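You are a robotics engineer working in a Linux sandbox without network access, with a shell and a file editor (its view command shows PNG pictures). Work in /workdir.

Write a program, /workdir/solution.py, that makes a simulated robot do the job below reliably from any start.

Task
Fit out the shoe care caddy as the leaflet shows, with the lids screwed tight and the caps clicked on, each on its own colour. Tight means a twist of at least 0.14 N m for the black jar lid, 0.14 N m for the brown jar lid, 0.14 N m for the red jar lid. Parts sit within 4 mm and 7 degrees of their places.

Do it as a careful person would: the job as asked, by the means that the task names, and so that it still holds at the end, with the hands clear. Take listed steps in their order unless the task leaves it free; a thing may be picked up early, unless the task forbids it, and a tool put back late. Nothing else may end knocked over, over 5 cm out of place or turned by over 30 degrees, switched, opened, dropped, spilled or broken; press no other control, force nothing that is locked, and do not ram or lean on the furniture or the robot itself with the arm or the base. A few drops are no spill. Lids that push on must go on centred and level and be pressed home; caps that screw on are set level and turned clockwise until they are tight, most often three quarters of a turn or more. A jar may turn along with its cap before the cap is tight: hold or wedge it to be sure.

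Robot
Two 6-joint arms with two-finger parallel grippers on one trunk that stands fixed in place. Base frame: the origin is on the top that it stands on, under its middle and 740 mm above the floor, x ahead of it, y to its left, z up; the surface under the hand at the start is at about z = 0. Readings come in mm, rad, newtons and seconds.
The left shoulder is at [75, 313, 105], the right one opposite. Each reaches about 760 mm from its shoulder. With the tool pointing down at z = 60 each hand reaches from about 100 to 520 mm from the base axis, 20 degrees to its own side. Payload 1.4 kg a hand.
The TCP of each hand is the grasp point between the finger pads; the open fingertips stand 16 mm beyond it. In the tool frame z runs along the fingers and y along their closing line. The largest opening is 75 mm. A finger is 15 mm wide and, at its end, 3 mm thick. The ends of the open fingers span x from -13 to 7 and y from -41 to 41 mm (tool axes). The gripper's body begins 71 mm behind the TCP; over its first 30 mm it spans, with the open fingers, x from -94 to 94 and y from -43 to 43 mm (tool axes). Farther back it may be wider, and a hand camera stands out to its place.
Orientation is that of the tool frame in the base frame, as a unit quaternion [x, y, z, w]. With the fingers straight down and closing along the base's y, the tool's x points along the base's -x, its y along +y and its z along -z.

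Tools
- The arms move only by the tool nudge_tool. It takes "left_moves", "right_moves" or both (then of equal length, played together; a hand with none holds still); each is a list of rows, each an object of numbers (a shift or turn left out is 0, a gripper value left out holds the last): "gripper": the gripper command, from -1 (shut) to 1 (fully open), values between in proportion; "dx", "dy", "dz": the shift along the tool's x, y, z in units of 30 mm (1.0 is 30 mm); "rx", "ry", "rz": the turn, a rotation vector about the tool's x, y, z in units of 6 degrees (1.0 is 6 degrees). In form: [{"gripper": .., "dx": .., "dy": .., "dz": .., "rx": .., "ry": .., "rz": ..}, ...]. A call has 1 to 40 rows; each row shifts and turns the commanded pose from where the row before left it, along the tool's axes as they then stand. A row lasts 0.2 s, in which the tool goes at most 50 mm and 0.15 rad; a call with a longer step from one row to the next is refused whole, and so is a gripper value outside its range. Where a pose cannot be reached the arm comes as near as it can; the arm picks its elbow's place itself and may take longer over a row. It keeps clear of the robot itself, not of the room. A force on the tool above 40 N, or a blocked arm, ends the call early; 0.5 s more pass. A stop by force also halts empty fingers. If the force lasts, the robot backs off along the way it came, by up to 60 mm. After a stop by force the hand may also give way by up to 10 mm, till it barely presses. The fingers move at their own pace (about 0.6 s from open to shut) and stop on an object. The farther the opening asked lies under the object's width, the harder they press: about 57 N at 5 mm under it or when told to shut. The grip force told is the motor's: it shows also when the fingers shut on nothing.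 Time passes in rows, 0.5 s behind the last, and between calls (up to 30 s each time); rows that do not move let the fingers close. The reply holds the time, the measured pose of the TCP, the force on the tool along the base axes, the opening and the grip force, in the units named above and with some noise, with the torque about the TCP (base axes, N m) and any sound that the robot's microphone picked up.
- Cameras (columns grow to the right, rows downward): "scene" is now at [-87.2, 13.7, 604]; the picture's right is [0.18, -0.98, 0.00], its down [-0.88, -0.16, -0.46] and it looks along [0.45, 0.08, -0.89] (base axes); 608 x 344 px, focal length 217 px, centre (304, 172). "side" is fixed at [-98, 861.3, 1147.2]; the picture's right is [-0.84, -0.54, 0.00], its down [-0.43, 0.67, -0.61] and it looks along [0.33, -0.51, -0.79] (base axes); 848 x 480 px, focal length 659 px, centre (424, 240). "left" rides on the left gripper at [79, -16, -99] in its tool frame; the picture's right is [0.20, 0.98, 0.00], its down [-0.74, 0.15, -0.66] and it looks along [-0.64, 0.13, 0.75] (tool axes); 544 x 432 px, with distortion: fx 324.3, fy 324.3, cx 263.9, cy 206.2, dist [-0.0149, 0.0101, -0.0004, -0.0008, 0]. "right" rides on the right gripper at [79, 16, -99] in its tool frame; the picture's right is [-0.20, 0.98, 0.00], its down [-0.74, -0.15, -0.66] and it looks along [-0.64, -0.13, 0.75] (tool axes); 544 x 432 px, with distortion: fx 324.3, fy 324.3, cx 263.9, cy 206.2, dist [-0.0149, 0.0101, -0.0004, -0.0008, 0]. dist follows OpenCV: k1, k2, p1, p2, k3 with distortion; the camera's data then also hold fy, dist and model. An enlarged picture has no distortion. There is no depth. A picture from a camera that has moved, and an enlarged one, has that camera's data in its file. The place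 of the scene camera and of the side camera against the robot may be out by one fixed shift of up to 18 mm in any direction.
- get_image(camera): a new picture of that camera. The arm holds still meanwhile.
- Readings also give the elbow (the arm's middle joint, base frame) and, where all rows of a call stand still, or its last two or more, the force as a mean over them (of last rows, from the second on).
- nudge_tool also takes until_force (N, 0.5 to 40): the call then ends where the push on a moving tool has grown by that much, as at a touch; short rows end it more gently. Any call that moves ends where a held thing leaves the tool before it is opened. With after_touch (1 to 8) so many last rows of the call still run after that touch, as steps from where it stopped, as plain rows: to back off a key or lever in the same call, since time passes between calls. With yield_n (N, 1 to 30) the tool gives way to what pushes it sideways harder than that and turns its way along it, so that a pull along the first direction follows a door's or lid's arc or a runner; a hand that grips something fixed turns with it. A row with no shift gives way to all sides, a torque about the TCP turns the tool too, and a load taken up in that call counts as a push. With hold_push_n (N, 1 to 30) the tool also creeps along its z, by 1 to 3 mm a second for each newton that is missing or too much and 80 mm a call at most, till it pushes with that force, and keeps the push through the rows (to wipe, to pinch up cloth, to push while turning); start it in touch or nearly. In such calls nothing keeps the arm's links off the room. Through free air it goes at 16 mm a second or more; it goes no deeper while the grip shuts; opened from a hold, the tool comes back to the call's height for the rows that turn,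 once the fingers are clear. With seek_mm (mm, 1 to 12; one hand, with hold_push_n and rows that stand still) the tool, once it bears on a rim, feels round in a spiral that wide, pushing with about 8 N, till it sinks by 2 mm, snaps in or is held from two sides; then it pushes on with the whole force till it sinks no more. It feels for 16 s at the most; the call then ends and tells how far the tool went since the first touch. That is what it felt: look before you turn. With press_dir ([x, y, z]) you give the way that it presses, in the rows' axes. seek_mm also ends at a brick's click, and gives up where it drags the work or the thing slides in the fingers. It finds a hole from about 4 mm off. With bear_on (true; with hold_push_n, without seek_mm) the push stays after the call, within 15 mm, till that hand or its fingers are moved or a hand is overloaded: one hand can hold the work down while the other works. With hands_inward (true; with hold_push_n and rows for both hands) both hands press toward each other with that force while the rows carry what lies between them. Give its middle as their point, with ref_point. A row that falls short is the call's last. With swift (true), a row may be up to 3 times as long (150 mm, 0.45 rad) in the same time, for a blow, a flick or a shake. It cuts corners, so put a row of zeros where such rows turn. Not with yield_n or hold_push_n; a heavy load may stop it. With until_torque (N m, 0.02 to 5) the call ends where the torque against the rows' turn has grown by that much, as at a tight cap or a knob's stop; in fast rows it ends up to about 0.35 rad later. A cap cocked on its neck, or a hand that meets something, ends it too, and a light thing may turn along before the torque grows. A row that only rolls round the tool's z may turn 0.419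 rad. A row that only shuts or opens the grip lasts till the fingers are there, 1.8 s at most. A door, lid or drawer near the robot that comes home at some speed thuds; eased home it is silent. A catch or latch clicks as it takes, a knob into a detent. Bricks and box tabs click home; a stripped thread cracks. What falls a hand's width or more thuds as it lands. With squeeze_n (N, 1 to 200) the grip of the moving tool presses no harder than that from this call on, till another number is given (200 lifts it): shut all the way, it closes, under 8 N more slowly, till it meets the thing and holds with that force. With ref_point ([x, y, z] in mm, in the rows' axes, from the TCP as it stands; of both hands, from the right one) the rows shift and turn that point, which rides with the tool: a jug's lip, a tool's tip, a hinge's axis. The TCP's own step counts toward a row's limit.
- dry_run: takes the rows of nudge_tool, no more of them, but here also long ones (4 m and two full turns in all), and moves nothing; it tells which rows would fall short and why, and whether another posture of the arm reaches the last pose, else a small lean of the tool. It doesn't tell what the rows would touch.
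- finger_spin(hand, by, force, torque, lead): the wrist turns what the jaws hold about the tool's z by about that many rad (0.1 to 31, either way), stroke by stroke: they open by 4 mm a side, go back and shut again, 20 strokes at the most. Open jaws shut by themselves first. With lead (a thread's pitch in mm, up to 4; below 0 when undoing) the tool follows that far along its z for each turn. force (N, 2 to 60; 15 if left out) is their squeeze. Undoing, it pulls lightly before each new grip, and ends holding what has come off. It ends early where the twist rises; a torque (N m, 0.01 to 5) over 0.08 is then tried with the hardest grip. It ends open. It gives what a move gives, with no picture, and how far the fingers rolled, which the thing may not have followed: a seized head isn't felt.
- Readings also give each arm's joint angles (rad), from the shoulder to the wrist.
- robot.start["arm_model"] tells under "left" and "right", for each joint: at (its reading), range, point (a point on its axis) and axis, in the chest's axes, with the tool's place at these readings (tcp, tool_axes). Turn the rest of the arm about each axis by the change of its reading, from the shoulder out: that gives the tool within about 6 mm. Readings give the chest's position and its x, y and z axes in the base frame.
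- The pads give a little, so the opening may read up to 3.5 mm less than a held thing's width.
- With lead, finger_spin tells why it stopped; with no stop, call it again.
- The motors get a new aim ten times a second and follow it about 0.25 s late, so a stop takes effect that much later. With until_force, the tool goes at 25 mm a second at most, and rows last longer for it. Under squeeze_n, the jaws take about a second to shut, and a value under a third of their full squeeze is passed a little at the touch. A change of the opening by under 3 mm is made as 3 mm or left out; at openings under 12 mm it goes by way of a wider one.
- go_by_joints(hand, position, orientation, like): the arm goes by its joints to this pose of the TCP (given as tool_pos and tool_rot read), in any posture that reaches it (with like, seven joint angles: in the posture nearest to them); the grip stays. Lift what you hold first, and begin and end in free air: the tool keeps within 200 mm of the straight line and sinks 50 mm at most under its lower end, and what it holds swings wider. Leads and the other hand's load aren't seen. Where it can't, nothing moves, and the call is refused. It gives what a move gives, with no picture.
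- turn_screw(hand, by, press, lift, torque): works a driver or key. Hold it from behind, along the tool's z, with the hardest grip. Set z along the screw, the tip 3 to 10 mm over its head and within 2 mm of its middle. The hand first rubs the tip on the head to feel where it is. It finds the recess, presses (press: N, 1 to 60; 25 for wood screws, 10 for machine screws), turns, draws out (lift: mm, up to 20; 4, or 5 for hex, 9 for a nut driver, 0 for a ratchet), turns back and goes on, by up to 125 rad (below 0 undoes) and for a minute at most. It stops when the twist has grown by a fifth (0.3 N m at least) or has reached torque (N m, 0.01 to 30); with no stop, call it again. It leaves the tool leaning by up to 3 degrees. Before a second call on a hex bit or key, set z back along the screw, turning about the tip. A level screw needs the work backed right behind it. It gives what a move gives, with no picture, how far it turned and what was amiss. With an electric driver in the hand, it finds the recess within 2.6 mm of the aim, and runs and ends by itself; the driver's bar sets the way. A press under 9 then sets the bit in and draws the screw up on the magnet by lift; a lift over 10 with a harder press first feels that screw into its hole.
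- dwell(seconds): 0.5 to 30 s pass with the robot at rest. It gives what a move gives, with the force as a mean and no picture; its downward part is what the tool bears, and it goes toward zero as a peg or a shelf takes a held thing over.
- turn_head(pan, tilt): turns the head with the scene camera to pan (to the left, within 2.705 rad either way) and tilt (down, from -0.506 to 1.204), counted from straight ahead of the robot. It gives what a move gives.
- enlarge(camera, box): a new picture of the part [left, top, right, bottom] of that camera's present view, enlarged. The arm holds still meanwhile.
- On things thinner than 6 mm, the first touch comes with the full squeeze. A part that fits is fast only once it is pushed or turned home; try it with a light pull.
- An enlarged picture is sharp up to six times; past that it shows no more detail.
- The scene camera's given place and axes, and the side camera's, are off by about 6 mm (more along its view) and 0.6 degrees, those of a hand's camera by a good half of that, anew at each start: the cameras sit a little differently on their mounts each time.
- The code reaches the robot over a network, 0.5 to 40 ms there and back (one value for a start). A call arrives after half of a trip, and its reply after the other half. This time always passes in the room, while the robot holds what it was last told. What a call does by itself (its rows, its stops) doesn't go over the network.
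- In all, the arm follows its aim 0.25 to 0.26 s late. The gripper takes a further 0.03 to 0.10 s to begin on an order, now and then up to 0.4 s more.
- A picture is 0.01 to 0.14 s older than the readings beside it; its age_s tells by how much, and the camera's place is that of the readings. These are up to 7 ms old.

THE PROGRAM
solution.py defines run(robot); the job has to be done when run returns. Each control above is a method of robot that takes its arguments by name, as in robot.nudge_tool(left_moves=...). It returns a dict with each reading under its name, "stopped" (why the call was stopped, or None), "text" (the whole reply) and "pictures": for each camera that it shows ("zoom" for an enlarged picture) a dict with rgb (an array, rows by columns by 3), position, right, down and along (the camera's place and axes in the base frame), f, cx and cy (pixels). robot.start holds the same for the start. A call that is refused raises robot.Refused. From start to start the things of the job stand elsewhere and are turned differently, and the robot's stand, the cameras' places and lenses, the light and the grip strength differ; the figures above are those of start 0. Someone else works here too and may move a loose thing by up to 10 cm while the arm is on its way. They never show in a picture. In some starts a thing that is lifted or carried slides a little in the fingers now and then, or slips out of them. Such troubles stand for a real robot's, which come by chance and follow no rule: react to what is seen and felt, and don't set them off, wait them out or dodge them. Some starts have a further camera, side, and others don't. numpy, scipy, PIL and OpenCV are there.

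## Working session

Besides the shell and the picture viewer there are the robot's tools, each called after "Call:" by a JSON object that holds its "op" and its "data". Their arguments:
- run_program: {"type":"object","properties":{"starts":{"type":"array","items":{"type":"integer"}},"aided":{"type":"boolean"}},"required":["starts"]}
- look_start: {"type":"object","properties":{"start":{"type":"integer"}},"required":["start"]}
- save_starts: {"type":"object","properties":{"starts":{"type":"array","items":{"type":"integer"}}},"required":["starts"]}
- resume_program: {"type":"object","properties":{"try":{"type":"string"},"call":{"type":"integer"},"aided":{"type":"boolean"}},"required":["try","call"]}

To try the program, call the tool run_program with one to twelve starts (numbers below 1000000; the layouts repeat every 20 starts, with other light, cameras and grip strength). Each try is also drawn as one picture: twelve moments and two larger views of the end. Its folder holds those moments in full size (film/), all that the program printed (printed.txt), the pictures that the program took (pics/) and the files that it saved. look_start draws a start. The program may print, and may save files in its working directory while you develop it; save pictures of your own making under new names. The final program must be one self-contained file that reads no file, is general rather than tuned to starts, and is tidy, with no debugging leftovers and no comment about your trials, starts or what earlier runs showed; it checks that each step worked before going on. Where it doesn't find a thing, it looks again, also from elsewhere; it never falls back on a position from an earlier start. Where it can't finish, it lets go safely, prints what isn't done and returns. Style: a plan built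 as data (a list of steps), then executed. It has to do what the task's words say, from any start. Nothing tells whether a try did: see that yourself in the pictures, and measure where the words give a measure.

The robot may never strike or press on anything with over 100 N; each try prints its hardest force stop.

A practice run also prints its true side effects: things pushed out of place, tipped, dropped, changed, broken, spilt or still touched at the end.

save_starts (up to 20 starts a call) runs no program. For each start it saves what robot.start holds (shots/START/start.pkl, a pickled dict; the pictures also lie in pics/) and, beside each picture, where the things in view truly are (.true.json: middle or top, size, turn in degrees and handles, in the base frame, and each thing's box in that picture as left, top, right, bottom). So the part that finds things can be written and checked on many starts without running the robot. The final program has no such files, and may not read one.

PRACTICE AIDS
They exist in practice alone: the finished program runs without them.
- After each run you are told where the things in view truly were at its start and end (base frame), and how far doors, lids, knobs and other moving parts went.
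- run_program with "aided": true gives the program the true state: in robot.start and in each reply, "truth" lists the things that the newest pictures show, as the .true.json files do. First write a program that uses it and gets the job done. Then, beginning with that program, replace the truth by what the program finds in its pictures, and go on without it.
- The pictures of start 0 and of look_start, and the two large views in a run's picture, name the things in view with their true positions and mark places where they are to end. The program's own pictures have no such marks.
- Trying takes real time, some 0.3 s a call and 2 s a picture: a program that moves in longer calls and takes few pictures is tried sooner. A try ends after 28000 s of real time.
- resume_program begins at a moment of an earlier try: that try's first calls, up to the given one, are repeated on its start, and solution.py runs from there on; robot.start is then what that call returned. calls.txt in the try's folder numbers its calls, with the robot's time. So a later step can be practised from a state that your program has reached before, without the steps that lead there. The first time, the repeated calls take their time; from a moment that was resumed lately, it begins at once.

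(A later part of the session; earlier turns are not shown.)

```bash
cd /workdir/dev; cat hunt.py
```

```text
from vision import *
from itertools import product
from scipy.cluster.vq import kmeans2

# ------------------------------------------------------------ fallen things
# A thing that has fallen may lean anywhere.  Many poses are tried against the colours of several views.


def traced(bodies, eye, rays):
    """As trace, for a whole picture of rays."""
    pieces = [trace(bodies, eye, some) for some in np.array_split(rays.reshape(-1, 3), 12)]
    depth, colour, _ = map(np.concatenate, zip(*pieces))
    return depth.reshape(rays.shape[:2]), colour.reshape(rays.shape)


def out_of_reach(points):
    """How far points lie beyond the reach of both hands."""
    return np.maximum(np.min([np.linalg.norm((points - foot)[:, :2], axis=1) for foot in FOOT.values()], 0) - 600, 0)


class Clues:
    """What each pixel of a view says for or against a shape being there, in front of the known bodies."""

    def __init__(self, view, shape, bodies, point):
        scale = view.f / np.linalg.norm(point - view.frame[:3, 3])
        self.view, self.coarse = view.shrunk(max(scale / 1.2, 1)), view.shrunk(max(scale / 0.6, 1))
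        self.shape, self.bodies, self.eye, seen = shape, bodies, view.frame[:3, 3], self.coarse.soft
        grid = np.stack(np.meshgrid(*map(np.arange, self.coarse.size)), -1)
        self.depth, behind = traced(bodies, self.eye, self.coarse.rays(grid))
        usual = np.max([likeness(seen, np.roll(behind, shift, (0, 1))) for shift in product((-1, 0, 1), repeat=2)], 0)
        tones = [lit * top + (1 - lit) * side for top, side in shape.colours for lit in (0, 0.5, 1)]
        own = np.nan_to_num([likeness(seen, colour) for colour in tones], nan=0.3)
        self.odds = np.nan_to_num(np.log((own + 0.05) / (usual + 0.05))).astype(np.float32)

    def support(self, points, normals, tones):
        """How much the view speaks for each point of the shape's surface."""
        view, rays = self.coarse, self.eye - points
        reach, pixels = np.linalg.norm(rays, axis=-1), view.project(points)
        u, v = np.moveaxis(np.clip(pixels + 0.5, 0, view.size - 1).astype(int), -1, 0)
        facing = np.maximum(np.einsum("...i,...i->...", rays, normals) / reach, 0)
        return facing * self.odds[tones, v, u] * (view.inside(pixels, 1) & (reach < self.depth[v, u] + 5))

    def edges_at(self, frame):
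        return expected_edges(self.view, self.shape, frame, self.bodies)


class Hunt:
    """A search for a shape in any attitude, within some radius of a point on the table."""

    CELL = 3.0

    def __init__(self, shape, bodies, middle, radius):
        self.shape, self.random = shape, np.random.default_rng(0)
        self.middle, self.radius = np.array([*middle[:2], 0.0]), radius
        line = np.arange(-radius - shape.radius, radius + shape.radius, self.CELL)
        rays = unit(np.stack(np.meshgrid(line, line, [-FAR / 10], indexing="ij"), -1)[:, :, 0])
        self.heights = FAR / 10 + traced(bodies, self.middle + FAR / 10 * UP, rays)[0] * rays[..., 2]
        self.corner, hits = self.middle[:2] + line[0], []
        for eye in shape.middle + 9 * shape.radius * unit(self.random.standard_normal((80, 3))):
            rays = unit(shape.middle + shape.radius * self.random.uniform(-1, 1, (300, 3)) - eye)
            depth, normal, piece = shape.cast(eye, rays)
            hits.append(np.c_[eye + rays * depth[:, None] - shape.middle, 8 * normal, 4 * piece][depth < FAR])
        hits = np.vstack(hits)
        patches, members = kmeans2(hits, hits[::len(hits) // 140], iter=4)
        self.points, self.normals, self.pieces = patches[:, :3], patches[:, 3:6] / 8, np.rint(patches[:, 6] / 4).astype(int)
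        self.areas = 4 * np.bincount(members, minlength=len(patches)) / len(hits)

    def airspace(self, points):
        """How far points are over what lies under them."""
        cells = np.clip((points[..., :2] - self.corner) / self.CELL + 0.5, 0, len(self.heights) - 1).astype(int)
        return points[..., 2] - self.heights[cells[..., 0], cells[..., 1]]

    def scores(self, clues, places, axes):
        points, normals = places[:, None] + self.points @ axes.transpose(0, 2, 1), self.normals @ axes.transpose(0, 2, 1)
        tones = 3 * self.pieces + np.rint(2 * np.clip(normals[..., 2], 0, 1)).astype(int)
        air = self.airspace(points)
        toll = 0.1 * np.clip(-air - 3, 0, 12).mean(1) + 0.02 * (np.maximum(air.min(1) - 6, 0) + out_of_reach(places))
        return np.mean([clue.support(points, normals, tones) for clue in clues], 0) @ self.areas - toll

    def proposals(self, clue, flat, count):
        """Poses over the pixels that look most like the shape, turned anyhow or in one of the flat ways."""
        view, random = clue.coarse, self.random
        pixels = np.stack(np.meshgrid(*map(np.arange, view.size)), -1).reshape(-1, 2)
        ground = view.on_level(pixels, 20)
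        near = (np.linalg.norm(ground - self.middle, axis=1) < self.radius) & (out_of_reach(ground) < 50)
        weights = np.maximum(cv2.GaussianBlur(clue.odds.max(0), (0, 0), 2.5).ravel(), 0) ** 3 * near + 1e-9
        pixels = pixels[random.choice(len(pixels), count, p=weights / weights.sum())]
        axes = Rotation.from_quat(random.standard_normal((count, 4))).as_matrix()
        axes[::2] = np.array(flat)[random.integers(len(flat), size=len(axes[::2]))]
        points = self.points @ axes.transpose(0, 2, 1)
        places = view.on_level(pixels, random.uniform(5, 60, (count, 1)))
        places -= 0.7 * points[np.arange(count), random.integers(len(self.points), size=count)]
        return places - np.percentile(self.airspace(places[:, None] + points), 4, axis=1)[:, None] * UP, axes

    def best(self, clues, flat):
        """The poses that the views speak for most, with their scores, the best first."""
        drawn = [self.proposals(clue, flat, 1500) for clue in clues * (6 // len(clues))]
        scores = np.concatenate([self.scores(clues, *some) for some in drawn])
        places, axes = map(np.concatenate, zip(*drawn))
        levers = np.sqrt(np.mean(np.sum(self.points ** 2, 1, keepdims=True) - self.points ** 2, 0))
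        for step, count in zip(np.geomspace(10, 0.8, 24), np.geomspace(400, 24, 24)):
            keep = np.argsort(-scores)[:int(count)]
            scores, places, axes = scores[keep], places[keep], axes[keep]
            for _ in range(12):
                moves = step * self.random.standard_normal((len(keep), 6)) * (self.random.random((len(keep), 6)) < 0.6)
                trial = places + moves[:, :3], axes @ Rotation.from_rotvec(moves[:, 3:] / levers).as_matrix()
                new = self.scores(clues, *trial)
                better = new > scores
                scores[better], places[better], axes[better] = new[better], trial[0][better], trial[1][better]
        return [(scores[k], pose(places[k], axes[k]) @ pose(-self.shape.middle)) for k in np.argsort(-scores)]
```

```bash
cd /workdir/dev; cat job.py
```

```text
from handling import *
from contextlib import suppress
from itertools import takewhile

# --------------------------------------------------------------------- job

ATTEMPTS, PATIENCE = 7, 900  # the most attempts at one step of the plan, and the seconds after which none is begun


class Job(Handler):
    """Works through the plan, and starts a step afresh when something has gone wrong."""

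    def way_on(self, part, aside):
        """The carry for a part that is held, after a change of hands if need be; at worst it is laid down."""
        for _ in range(3):
            leg = self.onward(part, part.parent, part.local, aside)
            if not leg:
                break
            if leg.target:
                return leg
            self.hand_over(part, leg)
        leg = self.leg_to(part, part.parent, part.local, self.lying_sites(part), -1.5)
        if not leg:
            raise Trouble(f"there is no place to put the {part.name}")
        return leg

    def carry(self, part, aside=False):
        """Move a part to its seat, or to a place on the way there."""
        leg = None if isinstance(part.parent, Arm) else self.next_leg(part)
        if leg:
            self.take(part, leg)
        if not (leg and leg.target):
            leg = self.way_on(part, aside)
        self.bring(part, leg)
        if leg.base is None:
            self.set_down(leg)
        else:
            self.insert(part, leg)
        if part.step.action == "click" and leg.base:
            self.click(part, leg)
        self.release(part, leg)

    def relax(self, arm):
        """Ease off till the hand bears on nothing."""
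        for _ in range(3):
            self.glide(arm, arm.frame)
            if np.linalg.norm(arm.force) < 6:
                break
            arm.aimed = forward(arm.hand, strained(arm.hand, arm.q, arm.frame[:3, 3], arm.force))

    def withdraw(self, arm):
        """Take a hand out of where it was at work, with what it holds."""
        if np.abs(arm.q - parking(arm)).max() < 0.2:
            return
        with suppress(Short):
            self.relax(arm)
        if arm.load and arm.load.fast:
            cap, arm.load = arm.load, None
            cap.put(shifted(cap.seat, -SNAP * UP), cap.spread(0.5, 0.5), self.things[cap.step.base])
        if not arm.load and 3 < arm.opening < 70 and arm.squeezing:
            self.grip(arm, arm.opening + 2 * NARROW)
        try:
            self.park(arm)
        except Short:
            self.nudge(arm, [shifted(arm.reading, 30 * UP)])
            self.park(arm)
        except Trouble:
            load, back = arm.load and (arm.load, arm.load.local), arm.frame @ pose([0, 0, -35])
            if not load and awkwardness(arm, arm.joints_for(back)) < np.inf:
                self.glide(arm, back, pace=8)
            self.follow(arm, Planner(arm.load, []).ladder(arm, arm.q, arm.opening, load)[0][1:5], pace=10)
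            self.park(arm)

    def review(self, part, closely):
        """See whether things are where they should be, and search for those that aren't."""
        self.wide_view()
        for name in (*NEEDED, "mat"):
            thing = self.things[name]
            if not (thing.known and self.confirm(self.head_view(apply(thing.frame, thing.shape.middle), 600), thing).good):
                log('lost', name)  # dev
                turns = [thing.frame[:3, :3] @ turn for turn in headings(range(-35, 36, 5))]
                self.find_furnishing(thing, thing.frame[:2, 3], 140, turns)
                log('found', name, thing.frame[:3, 3], truth_of(name))  # dev
        free = not (part.fast or isinstance(part.parent, Arm))
        for other in dict.fromkeys([other for other in self.loose() if other.known] + [part] * free):
            if not (other.known and self.confirm(self.head_view(other.frame[:3, 3], 800), other).good):
                log('missing', other.name, truth_of(other.step.colour or other.name.split()[-1]))  # dev
                self.track_down(other, apply(other.frame, other.shape.middle))
                log('found', other.name, other.known, apply(other.frame, other.shape.middle), other.frame[2, :3])  # dev
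            elif closely and other is part and part.parent is None:
                if not self.locate(part, apply(part.frame, part.shape.middle)):
                    self.track_down(part, apply(part.frame, part.shape.middle))

    def install(self, part):
        """Do one step of the plan."""
        base, deadline = self.things[part.step.base], self.clock + PATIENCE
        for attempt in takewhile(lambda _: self.clock < deadline, range(ATTEMPTS)):
            try:
                self.at_work = None
                if attempt or not part.known:
                    for arm in self.arms:
                        self.withdraw(arm)
                    self.review(part, closely=attempt > 1)
                if not part.known:
                    raise Trouble(f"the {part.name} is not to be seen")
                if isinstance(part.parent, Arm) and attempt % 2 == 0:
                    self.carry(part, aside=True)
                for _ in range(4):
                    if part.parent is not base:
                        self.carry(part)
                if part.parent is not base:
                    raise Trouble(f"the {part.name} doesn't get to its seat")
                if part.step.action == "screw":
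                    self.screw(part)
                part.done = True
                checkpoint(self, 'done ' + part.name)  # dev
                return
            except (Trouble, self.robot.Refused) as trouble:
                print(f"{part.name}: {trouble}")
                part.shunned += [self.at_work] if self.at_work else []
                log('TROUBLE', part.name, trouble); checkpoint(self, 'trouble')  # dev
        raise Trouble(f"the {part.name} could not be fitted")

    def let_go(self, arm):
        """Put down what the hand holds: properly or, failing that, as it is on a free part of the table."""
        try:
            self.carry(arm.load, aside=True)
        except (Trouble, self.robot.Refused):
            if arm.load:
                part = arm.load
                ways = [spot[:3, 3] - FOOT[arm.hand] for spot in self.spots(part)] or [np.array([300, 0, 0])]
                x, y, _ = min(ways, key=lambda way: abs(np.linalg.norm(way) - 350))
                self.go_alone(arm, poised(arm, np.arctan2(y, x), np.hypot(x, y), 200))
                self.glide(arm, shifted(arm.frame, -part.balls(part.frame)[:, 2].min() * UP), 5, until_force=8)
                arm.load = None
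                self.grip(arm, arm.opening + 2 * WIDE)
                part.ride(None, part.spread(1, 1))

    def finish(self):
        """Leave the hands empty and clear of the work."""
        for arm in self.arms:
            try:
                if arm.load and not arm.load.fast:
                    self.let_go(arm)
                self.withdraw(arm)
            except (Trouble, self.robot.Refused) as trouble:
                print(trouble)


def run(robot):
    robot = Counted(robot)  # dev
    job = Job(robot)
    try:
        job.survey()
        checkpoint(job, 'survey')  # dev
        for step in PLAN:
            job.install(job.things[step.name])
    except (Trouble, robot.Refused) as trouble:
        print(trouble)
        log('GAVE UP', trouble)  # dev
    job.finish()
    undone = [part.name for part in job.parts() if not part.done]
    print("Not done: " + ", ".join(undone) if undone else "The caddy is fitted out.")
```

```bash
cd /workdir/dev; cat survey.py
```

```text
from rig import *
from itertools import product

# ------------------------------------------------------------------ survey

def in_axes(frame, spread):
    """A covariance given in the room's axes, in those of a frame."""
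    turn = np.kron(np.eye(2), frame[:3, :3].T)
    return turn @ spread @ turn.T


def on_table(thing, frame):
    """The nearest pose flat on the table, and how unsure that is."""
    flat = pose([*frame[:2, 3], 0], rot("z", np.arctan2(frame[1, 0], frame[0, 0])))
    return flat, spread_of([10, 10, 0.2], [0.03, 0.03, 4])


# The things that stand about: name, shape, the middle and the radius of the part
# of the table to search first, and the headings to try.
FURNISHINGS = [
    ("rack", rack_shape(), (420, 400), 200, headings(range(-110, -69, 5))),
    ("caddy", caddy_shape(), (310, 60), 220, headings(range(0, 180, 10))),
    ("mat", mat_shape(), (330, -230), 200, headings(range(-16, 17, 8))),
    ("low tub", tub_shape(152.4, 82.7, 51.4, 40, (25, 75, 160)), (340, -480), 140, headings(range(-16, 17, 8))),
    ("high tub", tub_shape(145, 115, 103, 95, (185, 115, 135)), (330, 670), 140, headings(range(-12, 13, 6))),
    ("leaflet", leaflet_shape(), (470, 80), 140, headings(range(-6, 7, 6))),
]
TIPPINGS = np.array([expm(deg(angle) * turn[0]) for angle in range(0, 21, 2) for turn in headings(range(0, 360, 15))])
NEEDED = ("caddy", "rack")
TILES = [(x, y) for y in (-280, 50, 380) for x in (390, 215)]  # views from the head that cover the table
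SMALL_TILES = [(x, y) for y in range(-380, 500, 210) for x in (400, 220)]  # and from the hands


class Survey(Rig):
    """Finds the things on the table, and finds out how the cameras and arms sit."""

    def travel(self, arm, goal, grip=None):
        """Take the hand and its load to these joint angles, round what is in the way."""
        load = arm.load and (arm.load, arm.load.local)
        planner = Planner(arm.load, self.bodies(arm, arm.load))
        for leeway in (LEEWAY, 8.0) * (goal is not None):
            stations = planner.way(arm, arm.q, goal, max(arm.opening, grip or 0), load, leeway)
            if stations:
                return self.follow(arm, stations[1:], grip)
        raise Trouble(f"there is no free way for the {arm.hand} arm")

    def park(self, arm):
        if np.abs(arm.q - parking(arm)).max() > 0.2:
            self.travel(arm, parking(arm))

    def go_alone(self, arm, goal, grip=None):
        """As travel, with the other arm out of the way."""
        for other in self.arms:
            if other is not arm:
                self.park(other)
        self.travel(arm, goal, grip)

    def wake(self):
        """Raise the arms out of the head's view, and see how each camera sits over its fingers."""
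        for arm in self.arms:
            self.sight(self.view_of(arm.camera, self.robot.start["pictures"][arm.hand]), arm)
            rungs = Planner(None, []).ladder(arm, arm.q, arm.opening, None)[0]
            self.follow(arm, [*rungs[1:9], poised(arm, arm.q[0], 330, 240), parking(arm)])
        self.call("turn_head", pan=0.0, tilt=1.0)
        picture = self.robot.get_image(camera="scene")["pictures"]["scene"]
        self.head.put(View(picture).told, spread_of(11, 0.6))
        self.wide = self.view_of(self.head, picture)

    def doubt(self, thing):
        """How a thing may have moved without anybody having taken it away."""
        if isinstance(thing.parent, Arm):
            pads = adjoint(inv(thing.local) @ pose(PAD))
            return pads @ spread_of([3, 0.3, 3], [1.5, 6, 1.5]) @ pads.T
        if thing.parent is self.things["rack"]:
            return thing.spread([1, 1, 0.1], 1.5)
        if thing.parent is not None:
            return thing.spread([1, 1, 0.3], 0.5) if thing.done else thing.spread([2, 2, 1], 3)
        keep = np.diag([1, 1, 1, 1, 1, 0.01 if isinstance(thing, Part) and thing.kind.round else 1])
        return keep @ in_axes(thing.frame, spread_of([6, 6, 0.1], [0.1, 0.1, 4])) @ keep

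    def confirm(self, view, thing):
        """Fit a thing where it should be or near there, and take in what is seen."""
        fit = self.fit(view, thing)
        if isinstance(thing, Thing) and fit.count >= 15 and not (fit.good and fit.share > 0.7):
            wider = self.fit(view, thing, self.doubt(thing))
            swing = thing.tilt_between(wider.frame, thing.frame) if isinstance(thing.parent, Arm) else 0.0
            wider.good &= swing < deg(5) or wider.share > 0.75 and wider.merit > wider.share - 0.02
            if swing > deg(2.5) and thing.kind is DAUBER:  # it swings toward the hand's camera, which can't tell how far
                wider.good &= view.camera is self.head and wider.share > 0.6
            if wider.good and (not fit.good or wider.share > fit.share + 0.08 and wider.hits > 1.15 * fit.hits):
                thing.loosen(self.doubt(thing))
                fit = wider
        if fit.good:
            self.accept(view, thing, fit)
        return fit

    def swung(self, part, views):
        """Whether views from two sides agree that a held part has swung in the fingers; if so, take that in."""
        def shares(local):
            part.local = local
            return np.array([self.fit(view, part, doubt / 16).share for view in views])

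        doubt, before, hand = self.doubt(part), part.local, inv(part.parent.frame)
        guesses = [hand @ self.fit(view, part, doubt).frame for view in views]
        trials = [(shares(guess), guess) for guess in guesses if part.tilt_between(guess, before) > deg(4)]
        if not trials:
            return False
        best, guess = max(trials, key=lambda trial: trial[0].sum())
        gains = best - shares(before)
        log('   swing', part.name, round(np.degrees(part.tilt_between(guess, before))), best, gains)  # dev
        if gains.min() < -0.02 or gains.sum() < 0.18 or best.sum() < 1.1:
            return False
        part.put(guess, doubt / 4 + spread_of(0.01, 0.001), part.parent)
        for view in views:
            self.sight(view, part)
        return True

    def look(self, arm, *things):
        return self.examine(self.hand_view(arm), things)

    def examine(self, view, things):
        fits = [self.confirm(view, thing) for thing in things]
        for thing, fit in zip(things, fits):
            if fit.good and self.turn_about(view, thing):
                raise Trouble(f"the {thing.name} is the other way round")
        return fits

    def turn_about(self, view, part):
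        """The outline of a cap or lid is the same either way, but its open end is darker inside than on its rim.
        Turn it about if the view shows the other end than was thought."""
        if not (isinstance(part, Part) and part.kind in (CAP, LID) and not isinstance(part.parent, Part)):
            return False
        eye, length, angles = view.camera.frame[:3, 3], part.shape.high[2], deg(np.arange(0, 360, 10))
        facing = unit(apply(inv(part.frame), eye) - part.shape.middle)[2]
        radii = (7, 9, 12.7, 13.4, 14.1) if part.kind is CAP else range(17, 25)
        rings = apply(part.frame, [[(r * np.cos(a), r * np.sin(a), length * (facing > 0)) for a in angles] for r in radii])
        view.frame = view.camera.frame
        pixels, reach = view.project(rings), np.linalg.norm(rings - eye, axis=-1)
        depths = trace(self.bodies(part), eye, view.rays(pixels.reshape(-1, 2)))[0].reshape(reach.shape)
        seen = (view.inside(pixels) & (depths > reach - 2)).all(0)
        if abs(facing) < 0.35 or seen.sum() < 22 or view.f < 0.7 * reach.mean():
            return False
        red, _, blue = np.moveaxis(np.log(view.sample(pixels[:, seen]) + 25), -1, 0)
        if part.kind is CAP:
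            contrast = blue[-3:].max(0) - blue[:-3].mean(0)
            hollow, closed = np.percentile(contrast, 25) > 0.15, np.median(contrast) < 0.08
        else:
            contrast = red[-3:].max(0) - red[:-3].min(0)
            hollow, closed = np.median(contrast) > 0.19, np.median(contrast) < 0.05
        log('   end', part.name, 'facing %.2f' % facing, np.percentile(contrast, [25, 50]))  # dev
        if not (hollow if facing > 0 else closed):
            return False
        part.put(part.local @ part.end_for_end, part.spread(1.5, 2), part.parent)
        return True

    def judge(self, view, thing, frame, settle):
        """Try a thing near a pose: how well it fits the view (0 to 1), and where.
        settle gives the nearest pose in which it can rest, and how unsure that is."""
        score, thing.known = 0.0, True
        for _ in range(2):
            thing.put(*settle(thing, frame))
            fit = self.fit(view, thing, within=3 + thing.shape.radius / 12)
            score, frame = fit.share * colour_fit(view, thing.shape, fit.frame, self.bodies(thing)), fit.frame
            if fit.count < 15 or score < 0.15:
                break
        thing.known = False
        return score * min(fit.count / (15 + 0.1 * len(thing.shape.points)), 1), frame

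    def adopt(self, view, thing, frame, settle):
        """Take a thing as found; where it stands on the table tells nothing about the camera."""
        thing.put(*settle(thing, frame))
        thing.known = True
        fit = self.fit(view, thing, within=3 + thing.shape.radius / 12)
        thing.loosen(in_axes(thing.frame, spread_of([100, 100, 0], 0)))
        self.accept(view, thing, fit)

    def from_hands(self, points, turn=-35, tilt=0):
        """Views of these points from a free hand, best the nearer, each with its point and the radius that it covers."""
        for point in points:
            for arm in sorted((arm for arm in self.arms if not arm.load), key=lambda arm: -SIDE[arm.hand] * point[1]):
                q = self.overlook(arm, np.array([*point[:2], 20.0]), turn * SIDE[arm.hand], tilt)
                if q is not None:
                    self.go_alone(arm, q)
                    yield self.hand_view(arm), point, 150
                    break

    def spot_furnishing(self, thing, view, middle, radius, axes):
        """Search a view for a large thing around a point; True if it is there."""
        thing.known, view.frame = False, view.camera.frame
        whole = joined([(thing.shape, np.eye(4)), *((rider.shape, rider.local) for rider in self.riders(thing))])
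        frames = scan(view, whole, [pose([*middle, 0], turn) for turn in axes], self.bodies(), radius, 8, 200)
        frames = [frame for frame in frames if frame[0, 3] > 160][:5]
        if frames and view is self.wide:
            view = self.head_view(frames[0][:3, 3] if thing.name == "leaflet" else apply(frames[0], thing.shape.middle), 500)
        if thing.name == "caddy":
            frames += [frame @ pose(rotation=rot("z", np.pi)) for frame in frames]
        trials = [self.judge(view, thing, frame, on_table) for frame in frames]
        log('furnishing', thing.name, [(round(s, 2), f[:2, 3].round()) for s, f in trials])  # dev
        score, frame = max(trials, key=lambda trial: trial[0], default=(0, None))
        if score > (0.25 if thing.name in NEEDED else 0.15):
            self.adopt(view, thing, frame, on_table)
        return thing.known

    def find_furnishing(self, thing, middle, radius, axes):
        """Search for a large thing near a point; if the job needs it, also everywhere and from the hands."""
        every = headings(range(0, 360, 10))
        if not (self.spot_furnishing(thing, self.wide, middle, radius, axes) or thing.name not in NEEDED
                or self.spot_furnishing(thing, self.wide_view(), (330, 0), 600, every)
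                or any(self.spot_furnishing(thing, *sight, every) for sight in self.from_hands([middle, *TILES]))):
            raise Trouble(f"the {thing.name} is not to be seen")

    def grounds(self):
        return [self.things[name] for name in (*NEEDED, "mat") if self.things[name].known]

    def ground_near(self, point):
        return min(self.grounds(), key=lambda ground: np.linalg.norm(apply(ground.frame, ground.shape.middle)[:2] - point[:2]))

    def terrain(self, points):
        """The height of the top under each point, and how far that is from changing."""
        level, margin = np.zeros(len(points)), np.full(len(points), FAR)
        for ground in self.grounds():
            local = apply(inv(ground.frame), points)
            beyond = np.maximum(ground.shape.low - local, local - ground.shape.high)[:, :2].max(1)
            level[beyond < 0], margin = MAT_TOP, np.minimum(margin, np.abs(beyond))
        return level, margin

    def rests(self, part, frame):
        """The poses near this one in which a loose part can rest: flat, or tipped over a mat's edge."""
        axes = min((a for attitude, _ in part.attitudes() for a in attitude), key=lambda a: -a[2] @ frame[2, :3])
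        if part.kind.round and abs(axes[2, 2]) < 0.5:
            flat = rot("z", np.arctan2(frame[0, 2], -frame[1, 2])) @ rot("x", np.pi / 2)
        else:
            sine = np.cross(frame[:3, :3] @ axes[2], UP)
            flat = expm(unit(sine) * np.arcsin(np.linalg.norm(sine))) @ frame[:3, :3]
        middle = apply(frame, part.shape.middle) * [1, 1, 0]
        points = (np.vstack([part.shape.points, part.skin]) - part.shape.middle) @ flat.T
        heights = (self.terrain(middle + points)[0] - TIPPINGS[:, 2] @ points.T).max(1)
        found = []
        for off_centre in ((0, 0), (5, 0), (-5, 0), (0, 5), (0, -5)):
            k = np.argmin(heights + TIPPINGS[:, 2, :2] @ off_centre + 6 * np.arccos(TIPPINGS[:, 2, 2]) * (part.kind is not LID))
            rest = pose(middle + heights[k] * UP, TIPPINGS[k] @ flat) @ pose(-part.shape.middle)
            found += [rest] if all(part.tilt_between(rest, other) > deg(6) for other in found) else []
        return found

    def settled(self, part, frame):
        """The nearest pose in which a part can rest, and how unsure that is."""
        rest = min(self.rests(part, frame), key=lambda rest: part.tilt_between(rest, frame))
        level = self.terrain(apply(rest, part.skin))[0]
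        flat = np.ptp(level) == 0 or np.abs(rest[2, :3]).max() > 0.9999
        room = spread_of([5, 5, 0.3], [0.1, 0.1, 8]) if flat else spread_of([5, 5, 1], [2.5, 2.5, 8])
        keep = np.diag([1, 1, 1, 1, 1, 0.01 if part.kind.round else 1])
        return rest, keep @ in_axes(rest, room) @ keep + spread_of(0.01, 0.001)

    def guess(self, part, view, middle, radius):
        """Poses around a point in which a view may show a loose part, with their scores."""
        view.frame, guesses, rivals = view.camera.frame, [], self.bodies()
        for attitude, chance in part.attitudes():
            frames = [part.resting(np.array(middle[:2]), axes, MAT_TOP / 2) for axes in attitude]
            free = [frame for frame in scan(view, part.shape, frames, rivals, radius, 4, 20)
                    if view.inside(view.project(apply(frame, part.skin))).all()
                    and clearances(part.balls(frame), rivals).min() > -7]
            for rest in [rest for frame in free[:3] for rest in self.rests(part, frame)]:
                score, frame = self.judge(view, part, rest, self.settled)
                score *= clearances(part.balls(frame), rivals).min() > -7
                log('   spot', part.name, f'{score:.2f}', frame[:3, 3], frame[2, :3])  # dev
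                guesses.append((score * chance, frame, view))
            if any(score > (0.8 if part.kind in (BOTTLE, CAP) else 0.5) for score, *_ in guesses):
                break
        return guesses

    def spot(self, part, sights):
        """Search views for a loose part; True if it is there."""
        part.known, guesses = False, []
        for sight in sights:
            guesses = sorted(guesses + self.guess(part, *sight), key=lambda guess: -guess[0])
            if guesses and guesses[0][0] > 0.62:
                break
        if guesses and guesses[0][0] > part.kind.proof + 0.06:
            best, frame, view = guesses[0]
            self.adopt(view, part, frame, self.settled)
            part.guesses = []
            for score, frame, _ in guesses:
                guess = inv(part.frame) @ frame
                if score > 0.6 * best and all(part.differs(guess, other) for _, other in part.guesses):
                    part.guesses.append((score, guess))
        return part.known

    def second_opinion(self, view, part):
        """Choose among the guesses at a part's pose by another view; gives how well that bears the choice out."""
        if self.fit(view, part).count < 40:
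            return float(len(part.guesses) == 1)
        trials = [(score, *self.judge(view, part, frame, self.settled))
                  for score, frame in [(score, part.frame @ guess) for score, guess in part.guesses]]
        log('   opinion', part.name, [(round(a, 2), round(b, 2), f[2, :3]) for a, b, f in trials])  # dev
        _, score, frame = max(trials, key=lambda trial: trial[0] + trial[1])
        if score > 0.25:
            self.adopt(view, part, frame, self.settled)
            self.turn_about(view, part)
            part.guesses = [(score, np.eye(4))]
        return score

    def search_by_head(self, parts, points):
        """Search around these points for those of the parts that aren't known."""
        missing = [part for part in parts if not part.known]
        sights = [(self.head_view([*point[:2], 20], 650), point, 260) for point in points if missing]
        for part in missing:
            self.spot(part, sights)

    def search_by_hands(self, parts, points):
        for point in points:
            missing = [part for part in parts if not part.known]
            for sight, part in product(self.from_hands([point] if missing else []), missing):
                self.spot(part, [sight])

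    def clues(self, view, part, point):
        self.confirm(view, self.ground_near(point))
        view.frame = view.camera.frame
        return Clues(view, part.shape, self.bodies(part), np.array([*point[:2], 20]))

    def hunt(self, part, clues, point, radius):
        """The distinct poses around a point in which these views may show a part, with their scores."""
        flat, found = [axes for attitude, _ in part.attitudes() for axes in attitude * (24 // len(attitude))], []
        for score, frame in Hunt(part.shape, self.bodies(part, *self.arms), point, radius).best(clues, flat):
            found += [(score, frame)] if all(part.differs(frame, other) for _, other in found) else []
        log('   hunt', part.name, [(round(s, 2), apply(f, part.shape.middle).round(), f[2, :3]) for s, f in found[:4]])  # dev
        return found

    def weigh(self, part, clues, frame):
        """Fit a part's edges in several views at once: how well that goes (0 to 1), and where."""
        sights = [(clue.view, clue.edges_at) for clue in clues]
        middle = adjoint(pose(part.shape.middle))
        frame = align(sights, frame, frame, middle @ part.spread(3, 5) @ middle.T, (8, 6, 5, 4, 3, 3)).frame
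        fits = [align([sight], frame, frame, part.spread(0.2, 0.1), (3, 2)) for sight in sights]
        scores = [fit.share * colour_fit(clue.view, part.shape, fit.frame, clue.bodies) for fit, clue in zip(fits, clues)]
        score = np.dot(scores, [fit.count for fit in fits]) / (sum(fit.count for fit in fits) + 15)
        log('   weigh', part.name, round(score, 2), apply(frame, part.shape.middle), frame[2, :3], [(round(f.share, 2), f.count) for f in fits])  # dev
        return score, frame

    def berths(self, part, point):
        """The poses near a point that a part from the rack may have dropped into: its holder and its seat."""
        if not part.step.racked:
            return []
        homes = self.things["rack"].frame @ pose([*part.step.racked, MAT_TOP]), self.things["caddy"].frame @ part.seat
        return [home @ pose([x, 0, 0]) for home in homes for x in ((0,) if part.kind in (DAUBER, HORN) else (0, -12, 12))
                if np.linalg.norm(home[:2, 3] - point[:2]) < 70]

    def locate(self, part, point):
        """Find out from the head and from two sides how a part lies that is near a point; True if it is there."""
        axis, point = part.frame[:3, 2] * part.known, np.array([*point[:2], 20])
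        part.known = False
        for arm in self.arms:
            self.park(arm)
        clues = [self.clues(self.head_view(point, 750), part, point)]
        for turn, tilt in ((-45, 0), (45, -25)):
            clues += [self.clues(view, part, point) for view, *_ in self.from_hands([point], turn, tilt)]
        found = self.hunt(part, clues, point, 70 + part.shape.radius)
        frames = [frame for score, frame in found[:5] if score > 0.7 * found[0][0]]
        frames += [rest for frame in frames[:2] for rest in self.rests(part, frame)[:1] if part.tilt_between(rest, frame) < 0.5]
        frames += self.berths(part, point)
        score, frame = max((self.weigh(part, clues, frame) for frame in frames), key=lambda entry: entry[0], default=(0, None))
        if score > part.kind.proof:
            if part.kind in (CAP, LID) and frame[:3, 2] @ axis < -0.8:
                frame = frame @ part.end_for_end
            rest, spread = self.settled(part, frame)
            points = part.skin * ([0, 0, 1] if part.kind.round else 1)
            flat = np.abs(apply(rest, points) - apply(frame, points))[:, 2].mean() < 2.5
            flat &= part.tilt_between(rest, frame) < deg(7)
            part.put(*(rest, spread) if flat else (frame, part.spread(1.2, 1.5)))
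            part.known, part.guesses = True, [(score, np.eye(4))]
            for clue in clues:
                self.turn_about(clue.view, part)
            log('   located', part.name, 'flat', flat, round(score, 2))  # dev
        return part.known

    def track_down(self, part, last):
        """Search for a part that is no longer where it was: near there first, and then everywhere."""
        part.known, tried = False, []
        if any(self.locate(part, home[:3, 3]) for home in self.berths(part, last)[:1]):
            return
        for points in ([last], TILES):
            for arm in self.arms:
                self.park(arm)
            leads = [lead for point in points for lead in self.hunt(
                part, [self.clues(self.head_view([*point[:2], 20], 600), part, point)], point, 260)[:3]]
            leads.sort(key=lambda lead: -lead[0])
            for score, frame in leads[:6]:
                point = apply(frame, part.shape.middle)
                if score > max(0.15, 0.5 * leads[0][0]) and all(np.linalg.norm(point - other) > 70 for other in tried):
                    tried.append(point)
                    if self.locate(part, point):
                        return
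        self.search_by_hands([part], [last, *SMALL_TILES])

    def overlook(self, arm, point, turn, tilt):
        """Joint angles at which the hand's camera looks at a point from well above, best past the fingers."""
        away, options = point[:2] - FOOT[arm.hand][:2], []
        for swerve, extra, aside, distance in product((0, -0.5), range(-30, 41, 10), (12, 2, -8), range(290, 480, 45)):
            axes = tool_axes(np.arctan2(away[1], away[0]) + deg(turn) * (1 + swerve), deg(tilt + extra))
            camera = pose(rotation=axes) @ arm.camera.local @ pose(rotation=rot("x", deg(aside)))
            q = arm.joints_for(pose(point - distance * camera[:3, 2] - camera[:3, 3], axes))
            options.append((awkwardness(arm, q) - swerve + abs(extra) / 20 - aside / 12 + distance / 200, q))
        bodies = [*self.bodies(arm), (STAND, np.eye(4))]
        return next((q for cost, q in sorted(options, key=lambda entry: entry[0])
                     if cost < np.inf and clearances(arm_skin(arm, q, 75), bodies).min() > 45), None)

    def calibrate(self, arm):
        """Look at known things from a few postures, which shows how the arm's readings are off."""
        own = self.things["rack" if arm.hand == "left" else "mat"]
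        caddy = self.things["caddy"]
        for thing, turn, tilt in ((own, 0, 0), (caddy, 30, -10), (caddy, -30, 10)):
            q = self.overlook(arm, apply(thing.frame, thing.shape.middle), turn, tilt) if thing.known else None
            if q is not None:
                self.go_alone(arm, q)
                view = self.hand_view(arm)
                self.sight(view, arm)
                for other in sorted(self.grounds(), key=lambda other: other is not thing):
                    self.sight(view, other)
                log('arm', arm.hand, np.degrees(arm.errors[:9]), arm.errors[9:12])  # dev

    def inspect(self, parts):
        """Take a second look at loose parts from the hands, and search for those that aren't there."""
        seen, doubtful = [part for part in parts if part.known], []
        while seen:
            group = [part for part in seen if gap(part.frame, seen[0].frame)[0] < 150]
            for view, point, _ in self.from_hands([np.mean([part.frame[:2, 3] for part in group], 0)]):
                self.confirm(view, self.ground_near(point))
                for part in group:
                    if self.second_opinion(view, part) < 0.42 and part.kind in (BOTTLE, CAP):
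                        doubtful.append(part)
                    elif not part.known:
                        log('doubted', part.name, part.frame[:3, 3], part.frame[2, :3])  # dev
                        self.spot(part, [(view, part.frame[:2, 3], 60)])
            seen = [part for part in seen if part not in group]
        for part in doubtful:
            self.locate(part, apply(part.frame, part.shape.middle))
        self.search_by_hands(parts, SMALL_TILES)
        self.search_by_head(parts, TILES)

    def parts(self):
        return [self.things[step.name] for step in PLAN]

    def loose(self):
        """The parts that lie about, the large ones first."""
        return sorted((part for part in self.parts() if part.parent is None), key=lambda part: -np.prod(part.shape.high))

    def survey(self):
        for name, shape, *_ in FURNISHINGS:
            self.things[name] = Thing(self.belief, name, shape)
        for step in PLAN:
            part = self.things[step.name] = Part(self.belief, step)
            if step.racked:
                part.put(pose([*step.racked, MAT_TOP]), part.spread([0.6, 0.4, 0.2], 0.5), self.things["rack"])
                part.known = True
        self.wake()
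        for name, _, *where in FURNISHINGS:
            self.find_furnishing(self.things[name], *where)
        self.search_by_head(self.loose(), TILES)
        for arm in self.arms:
            self.calibrate(arm)
        self.inspect(self.loose())
```

```bash
cd /workdir/dev; cat offl.py; cat pm.py; ls -d /workdir/*/ ; ls -d /workdir/*/05* /workdir/*/*/05*start* 2>/dev/null | head -30
```

```text
from vv import *
from job import *
import devlog
class R:
    def __init__(s,st=12): s.start=pickle.load(open(f'/workdir/shots/{st}/start.pkl','rb'))
def job_at(run,call):
    return refresh(restore(R(),run,call))
import sys,glob,cv2,numpy as np
r=sys.argv[1]; ns=eval(sys.argv[2]); cols=int(sys.argv[3]); w=int(sys.argv[4]) if len(sys.argv)>4 else 400
ims=[]
for n in ns:
    f=glob.glob(f'/workdir/runs/{r}/pics/{n:03d}_*.png')[0]; im=cv2.imread(f); h=int(w*0.78)
    s=min(w/im.shape[1],h/im.shape[0]); im=cv2.resize(im,None,fx=s,fy=s,interpolation=cv2.INTER_AREA)
    im=(255*(im/255.)**0.7).astype(np.uint8)
    c=np.zeros((h,w,3),np.uint8); c[:im.shape[0],:im.shape[1]]=im[:h,:w]; cv2.putText(c,f.split('/')[-1][:-4],(4,16),0,0.55,(0,255,255),2); ims.append(c)
while len(ims)%cols: ims.append(ims[0]*0)
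cv2.imwrite('/workdir/pics/m.png',np.vstack([np.hstack(ims[i:i+cols]) for i in range(0,len(ims),cols)]))
/workdir/bak/
/workdir/dev/
/workdir/frozen/
/workdir/pics/
/workdir/runs/
/workdir/shots/
/workdir/start0/
/workdir/runs/050_start72
/workdir/runs/051_start100
/workdir/runs/051_start101
/workdir/runs/051_start102
/workdir/runs/051_start103
/workdir/runs/051_start104
/workdir/runs/051_start105
/workdir/runs/052_start101
/workdir/runs/052_start103
/workdir/runs/053_start107
/workdir/runs/053_start108
/workdir/runs/053_start109
/workdir/runs/053_start110
/workdir/runs/053_start111
/workdir/runs/053_start112
/workdir/runs/053_start113
/workdir/runs/053_start114
/workdir/runs/053_start115
/workdir/runs/053_start116
```

```bash
cd /workdir/dev; grep -n "STAND" *.py | grep -v "^[a-z][0-9]" | head; grep -n "def bodies" -A14 rig.py; grep -n "def head_view" -A25 rig.py; grep -n "def view_of" -A12 rig.py; cat /workdir/runs/053_start111/printed.txt; sed -n 195,275p /workdir/runs/053_start111/calls.txt | cut -c1-170; ls /workdir/runs/053_start111; ls /workdir/runs/053_start111/pics | grep png | tr '\n' ' '
```

```text
handling.py:19:        for shape, frame in [*self.bodies(part, self.things["mat"], *self.arms), (STAND, np.eye(4))]:
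planning.py:12:STAND = Shape(tubes=[(0, 0, 0, 55, 0, 70, DARK), (-20, 0, 0, 45, 70, 300, DARK), (-60, 0, 0, 60, 300, 600, DARK)],
planning.py:180:        self.part, self.bodies, self.memory = part, [*bodies, (STAND, np.eye(4))], {}
survey.py:402:        bodies = [*self.bodies(arm), (STAND, np.eye(4))]
115:    def bodies(self, *without):
116-        """The shapes and poses of all that is known, but for the given things and arms."""
117-        found = [(thing.shape, thing.frame) for thing in self.things.values() if thing.placed and thing not in without]
118-        for arm in self.arms:
119-            found += [] if arm in without else arm.bodies(arm.q, arm.opening)
120-        return found
121-
122-    def riders(self, thing):
123-        """The parts that have been fitted to a thing."""
124-        return [other for other in self.things.values() if other.done and other.parent is thing]
125-
126-    def view_of(self, camera, picture):
127-        view = View(picture, camera.frame)
128-        view.camera = camera
129-        balance(view, self.bodies())
140:    def head_view(self, point, focal):
141-        """An enlarged view from the head around a point in the room."""
142-        self.wide.frame = self.head.frame
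143-        half = self.wide.size / 2 * self.wide.f / focal
144-        middle = np.clip(self.wide.project(point), half, self.wide.size - half)
145-        reply = self.robot.enlarge(camera="scene", box=[*map(float, middle - half), *map(float, middle + half)])
146-        return self.view_of(self.head, reply["pictures"]["zoom"])
147-
148-    def fit(self, view, thing, doubt=0.0, within=FAR):
149-        """Fit a thing in a view, starting from the belief with some more doubt, or within so many mm of it."""
150-        view.frame, frame, riders = view.camera.frame, thing.frame, self.riders(thing)
151-        spread, others = self.belief.relative(view.camera, thing)[2] + doubt, self.bodies(thing, *riders)
152-        spread = np.linalg.inv(np.linalg.inv(spread) + np.linalg.inv(spread_of(within, FAR)))
153-
154-        def edges_at(place):
155-            return outline(view, thing.shape, place, others, [(rider.shape, rider.local) for rider in riders])
156-
157-        points, tangents = edges_at(frame)[:2]
158-        if len(points) < 8:
159-            return Fit(frame, np.zeros((6, 6)))
160-        scale = view.f * np.mean(1 / np.linalg.norm(apply(frame, points) - view.frame[:3, 3], axis=1))
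161-        if scale > 1.2 * thing.finest:
162-            view, scale = view.shrunk(scale / thing.finest), thing.finest
163-        jacobian = edge_geometry(view, frame, points, tangents)[2]
164-        blur = np.sqrt(np.mean(np.sum(jacobian @ spread * jacobian, 1)))
165-        fit = align([(view, edges_at)], frame, frame, spread, (5, 3, 2, 2)) if blur < 3.5 else Fit(frame, np.zeros((6, 6)))
126:    def view_of(self, camera, picture):
127-        view = View(picture, camera.frame)
128-        view.camera = camera
129-        balance(view, self.bodies())
130-        log_view(self, view, picture)  # dev
131-        return view
132-
133-    def hand_view(self, arm):
134-        return self.view_of(arm.camera, self.robot.get_image(camera=arm.hand)["pictures"][arm.hand])
135-
136-    def wide_view(self):
137-        self.wide = self.view_of(self.head, self.robot.get_image(camera="scene")["pictures"]["scene"])
138-        return self.wide
black lid: the black lid is not where it was
black lid: the black lid can't be reached
black lid: the black lid can't be reached
black lid: the black lid is not to be seen
black lid: the left arm was stopped on its way: stopped in row 23 (left hand): the force on the tool passed its limit at 56 N (the readings are from after the stop); the commanded pose is now the measured one
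black lid: the black lid can't be reached
black lid: the black lid can't be reached
the black lid could not be fitted
Not done: black lid, brown lid, red lid, white bottle, blue bottle, white cap, blue cap, black dauber, brown dauber, red dauber, shoe horn
195 400.3 s nudge_tool
196 401.8 s nudge_tool
197 401.9 s get_image
198 406.1 s enlarge
199 414.0 s nudge_tool
200 415.8 s nudge_tool
201 415.8 s enlarge
202 418.4 s enlarge
203 426.7 s nudge_tool
204 427.4 s nudge_tool
205 427.4 s get_image
206 432.2 s enlarge
207 432.3 s enlarge
208 440.4 s nudge_tool
209 441.3 s nudge_tool
210 441.3 s enlarge
211 444.5 s enlarge
212 451.3 s nudge_tool
213 451.3 s get_image
214 456.1 s nudge_tool
215 456.1 s get_image
216 460.9 s enlarge
217 491.6 s nudge_tool
218 497.5 s nudge_tool
219 497.5 s get_image
220 497.6 s enlarge
221 498.2 s enlarge
222 498.4 s enlarge
223 498.4 s enlarge
224 498.5 s enlarge
225 498.6 s enlarge
226 498.8 s enlarge
227 507.2 s nudge_tool
228 508.8 s nudge_tool
229 508.8 s get_image
230 512.7 s enlarge
231 520.7 s nudge_tool
232 522.8 s nudge_tool
233 522.8 s enlarge
234 525.8 s enlarge
235 534.1 s nudge_tool
236 534.8 s nudge_tool
237 534.8 s get_image
238 539.3 s enlarge
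239 539.3 s enlarge
240 547.3 s nudge_tool
241 548.0 s nudge_tool
242 548.1 s enlarge
243 551.5 s enlarge
244 558.3 s nudge_tool
245 558.4 s get_image
246 562.9 s nudge_tool
247 563.0 s get_image
248 568.9 s enlarge
249 599.6 s nudge_tool
250 605.5 s nudge_tool
251 605.5 s get_image
252 605.6 s enlarge
253 606.4 s enlarge
254 606.5 s enlarge
255 606.5 s enlarge
256 606.6 s enlarge
257 606.7 s enlarge
258 607.0 s enlarge
259 615.4 s nudge_tool
260 617.0 s nudge_tool
261 617.0 s get_image
262 629.1 s nudge_tool
263 630.8 s nudge_tool
264 630.8 s enlarge
265 633.2 s enlarge
266 641.7 s nudge_tool
267 643.0 s nudge_tool
268 643.0 s get_image
269 655.7 s nudge_tool
270 657.5 s nudge_tool
271 657.5 s enlarge
272 660.7 s enlarge
273 663.6 s enlarge
274 667.4 s enlarge
275 671.3 s enlarge
calls.txt
film
film.png
pics
printed.txt
solution.py
000_left.png 000_right.png 000_scene.png 000_side.png 006_scene.png 007_zoom.png 008_zoom.png 010_zoom.png 012_zoom.png 013_zoom.png 015_zoom.png 016_zoom.png 018_zoom.png 019_zoom.png 020_zoom.png 021_zoom.png 022_zoom.png 025_left.png 027_left.png 030_left.png 035_right.png 037_right.png 040_right.png 042_right.png 045_right.png 049_left.png 053_left.png 056_left.png 059_left.png 061_left.png 062_zoom.png 074_left.png 075_zoom.png 077_left.png 081_left.png 084_left.png 088_left.png 090_left.png 091_zoom.png 102_left.png 103_zoom.png 106_left.png 108_left.png 111_left.png 114_left.png 116_left.png 117_zoom.png 128_left.png 129_zoom.png 131_left.png 135_left.png 139_left.png 142_left.png 144_left.png 145_zoom.png 153_left.png 154_zoom.png 158_right.png 160_right.png 163_right.png 165_right.png 168_right.png 169_zoom.png 176_right.png 177_zoom.png 180_right.png 182_right.png 185_right.png 187_right.png 189_right.png 190_zoom.png 198_right.png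 199_zoom.png 201_right.png 205_scene.png 206_zoom.png 207_zoom.png 208_zoom.png 209_zoom.png 210_zoom.png 211_zoom.png 212_zoom.png 213_zoom.png 216_left.png 220_zoom.png 221_zoom.png 222_zoom.png 223_zoom.png 224_zoom.png 225_zoom.png 226_zoom.png 230_right.png 231_zoom.png 235_zoom.png 236_zoom.png 239_left.png 240_zoom.png 241_zoom.png 245_zoom.png 246_zoom.png 248_right.png 250_right.png 251_zoom.png 255_scene.png 256_zoom.png 257_zoom.png 258_zoom.png 259_zoom.png 260_zoom.png 261_zoom.png 262_zoom.png 265_right.png 266_zoom.png 269_zoom.png 270_zoom.png 274_left.png 275_zoom.png 276_zoom.png 279_zoom.png 280_zoom.png 283_right.png 285_right.png 286_zoom.png 290_scene.png 291_zoom.png 292_zoom.png 293_zoom.png 294_zoom.png 295_zoom.png 296_zoom.png 297_zoom.png 300_right.png 303_zoom.png 304_zoom.png 308_right.png 311_zoom.png 312_zoom.png 313_zoom.png 314_zoom.png 315_zoom.png 316_zoom.png 317_zoom.png 321_left.png 325_right.png 330_left.png 334_right.png 336_right.png 340_left.png 342_left.png 344_left.png 347_right.png 351_left.png 353_left.png 354_zoom.png 355_zoom.png 356_zoom.png 357_zoom.png 360_scene.png 361_zoom.png 362_zoom.png 363_zoom.png 364_zoom.png 365_zoom.png 366_zoom.png 367_zoom.png 368_zoom.png 369_zoom.png 370_zoom.png 371_zoom.png 373_left.png 375_left.png 379_scene.png 380_zoom.png 381_zoom.png 382_zoom.png 383_zoom.png 384_zoom.png 385_zoom.png 386_zoom.png 387_zoom.png 389_left.png 391_left.png 393_zoom.png 394_zoom.png 395_zoom.png 396_zoom.png 397_zoom.png 398_zoom.png 399_zoom.png 403_right.png 406_zoom.png 409_left.png 411_left.png 412_zoom.png 414_zoom.png 415_zoom.png 416_zoom.png 419_scene.png 420_zoom.png 421_zoom.png 422_zoom.png 423_zoom.png 424_zoom.png 425_zoom.png 426_zoom.png 427_zoom.png 429_right.png 431_right.png 433_zoom.png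 434_zoom.png 435_zoom.png 436_zoom.png 437_zoom.png 438_zoom.png 439_zoom.png 443_left.png 446_zoom.png 449_right.png 453_left.png 454_zoom.png 455_zoom.png 456_zoom.png 457_zoom.png 
```

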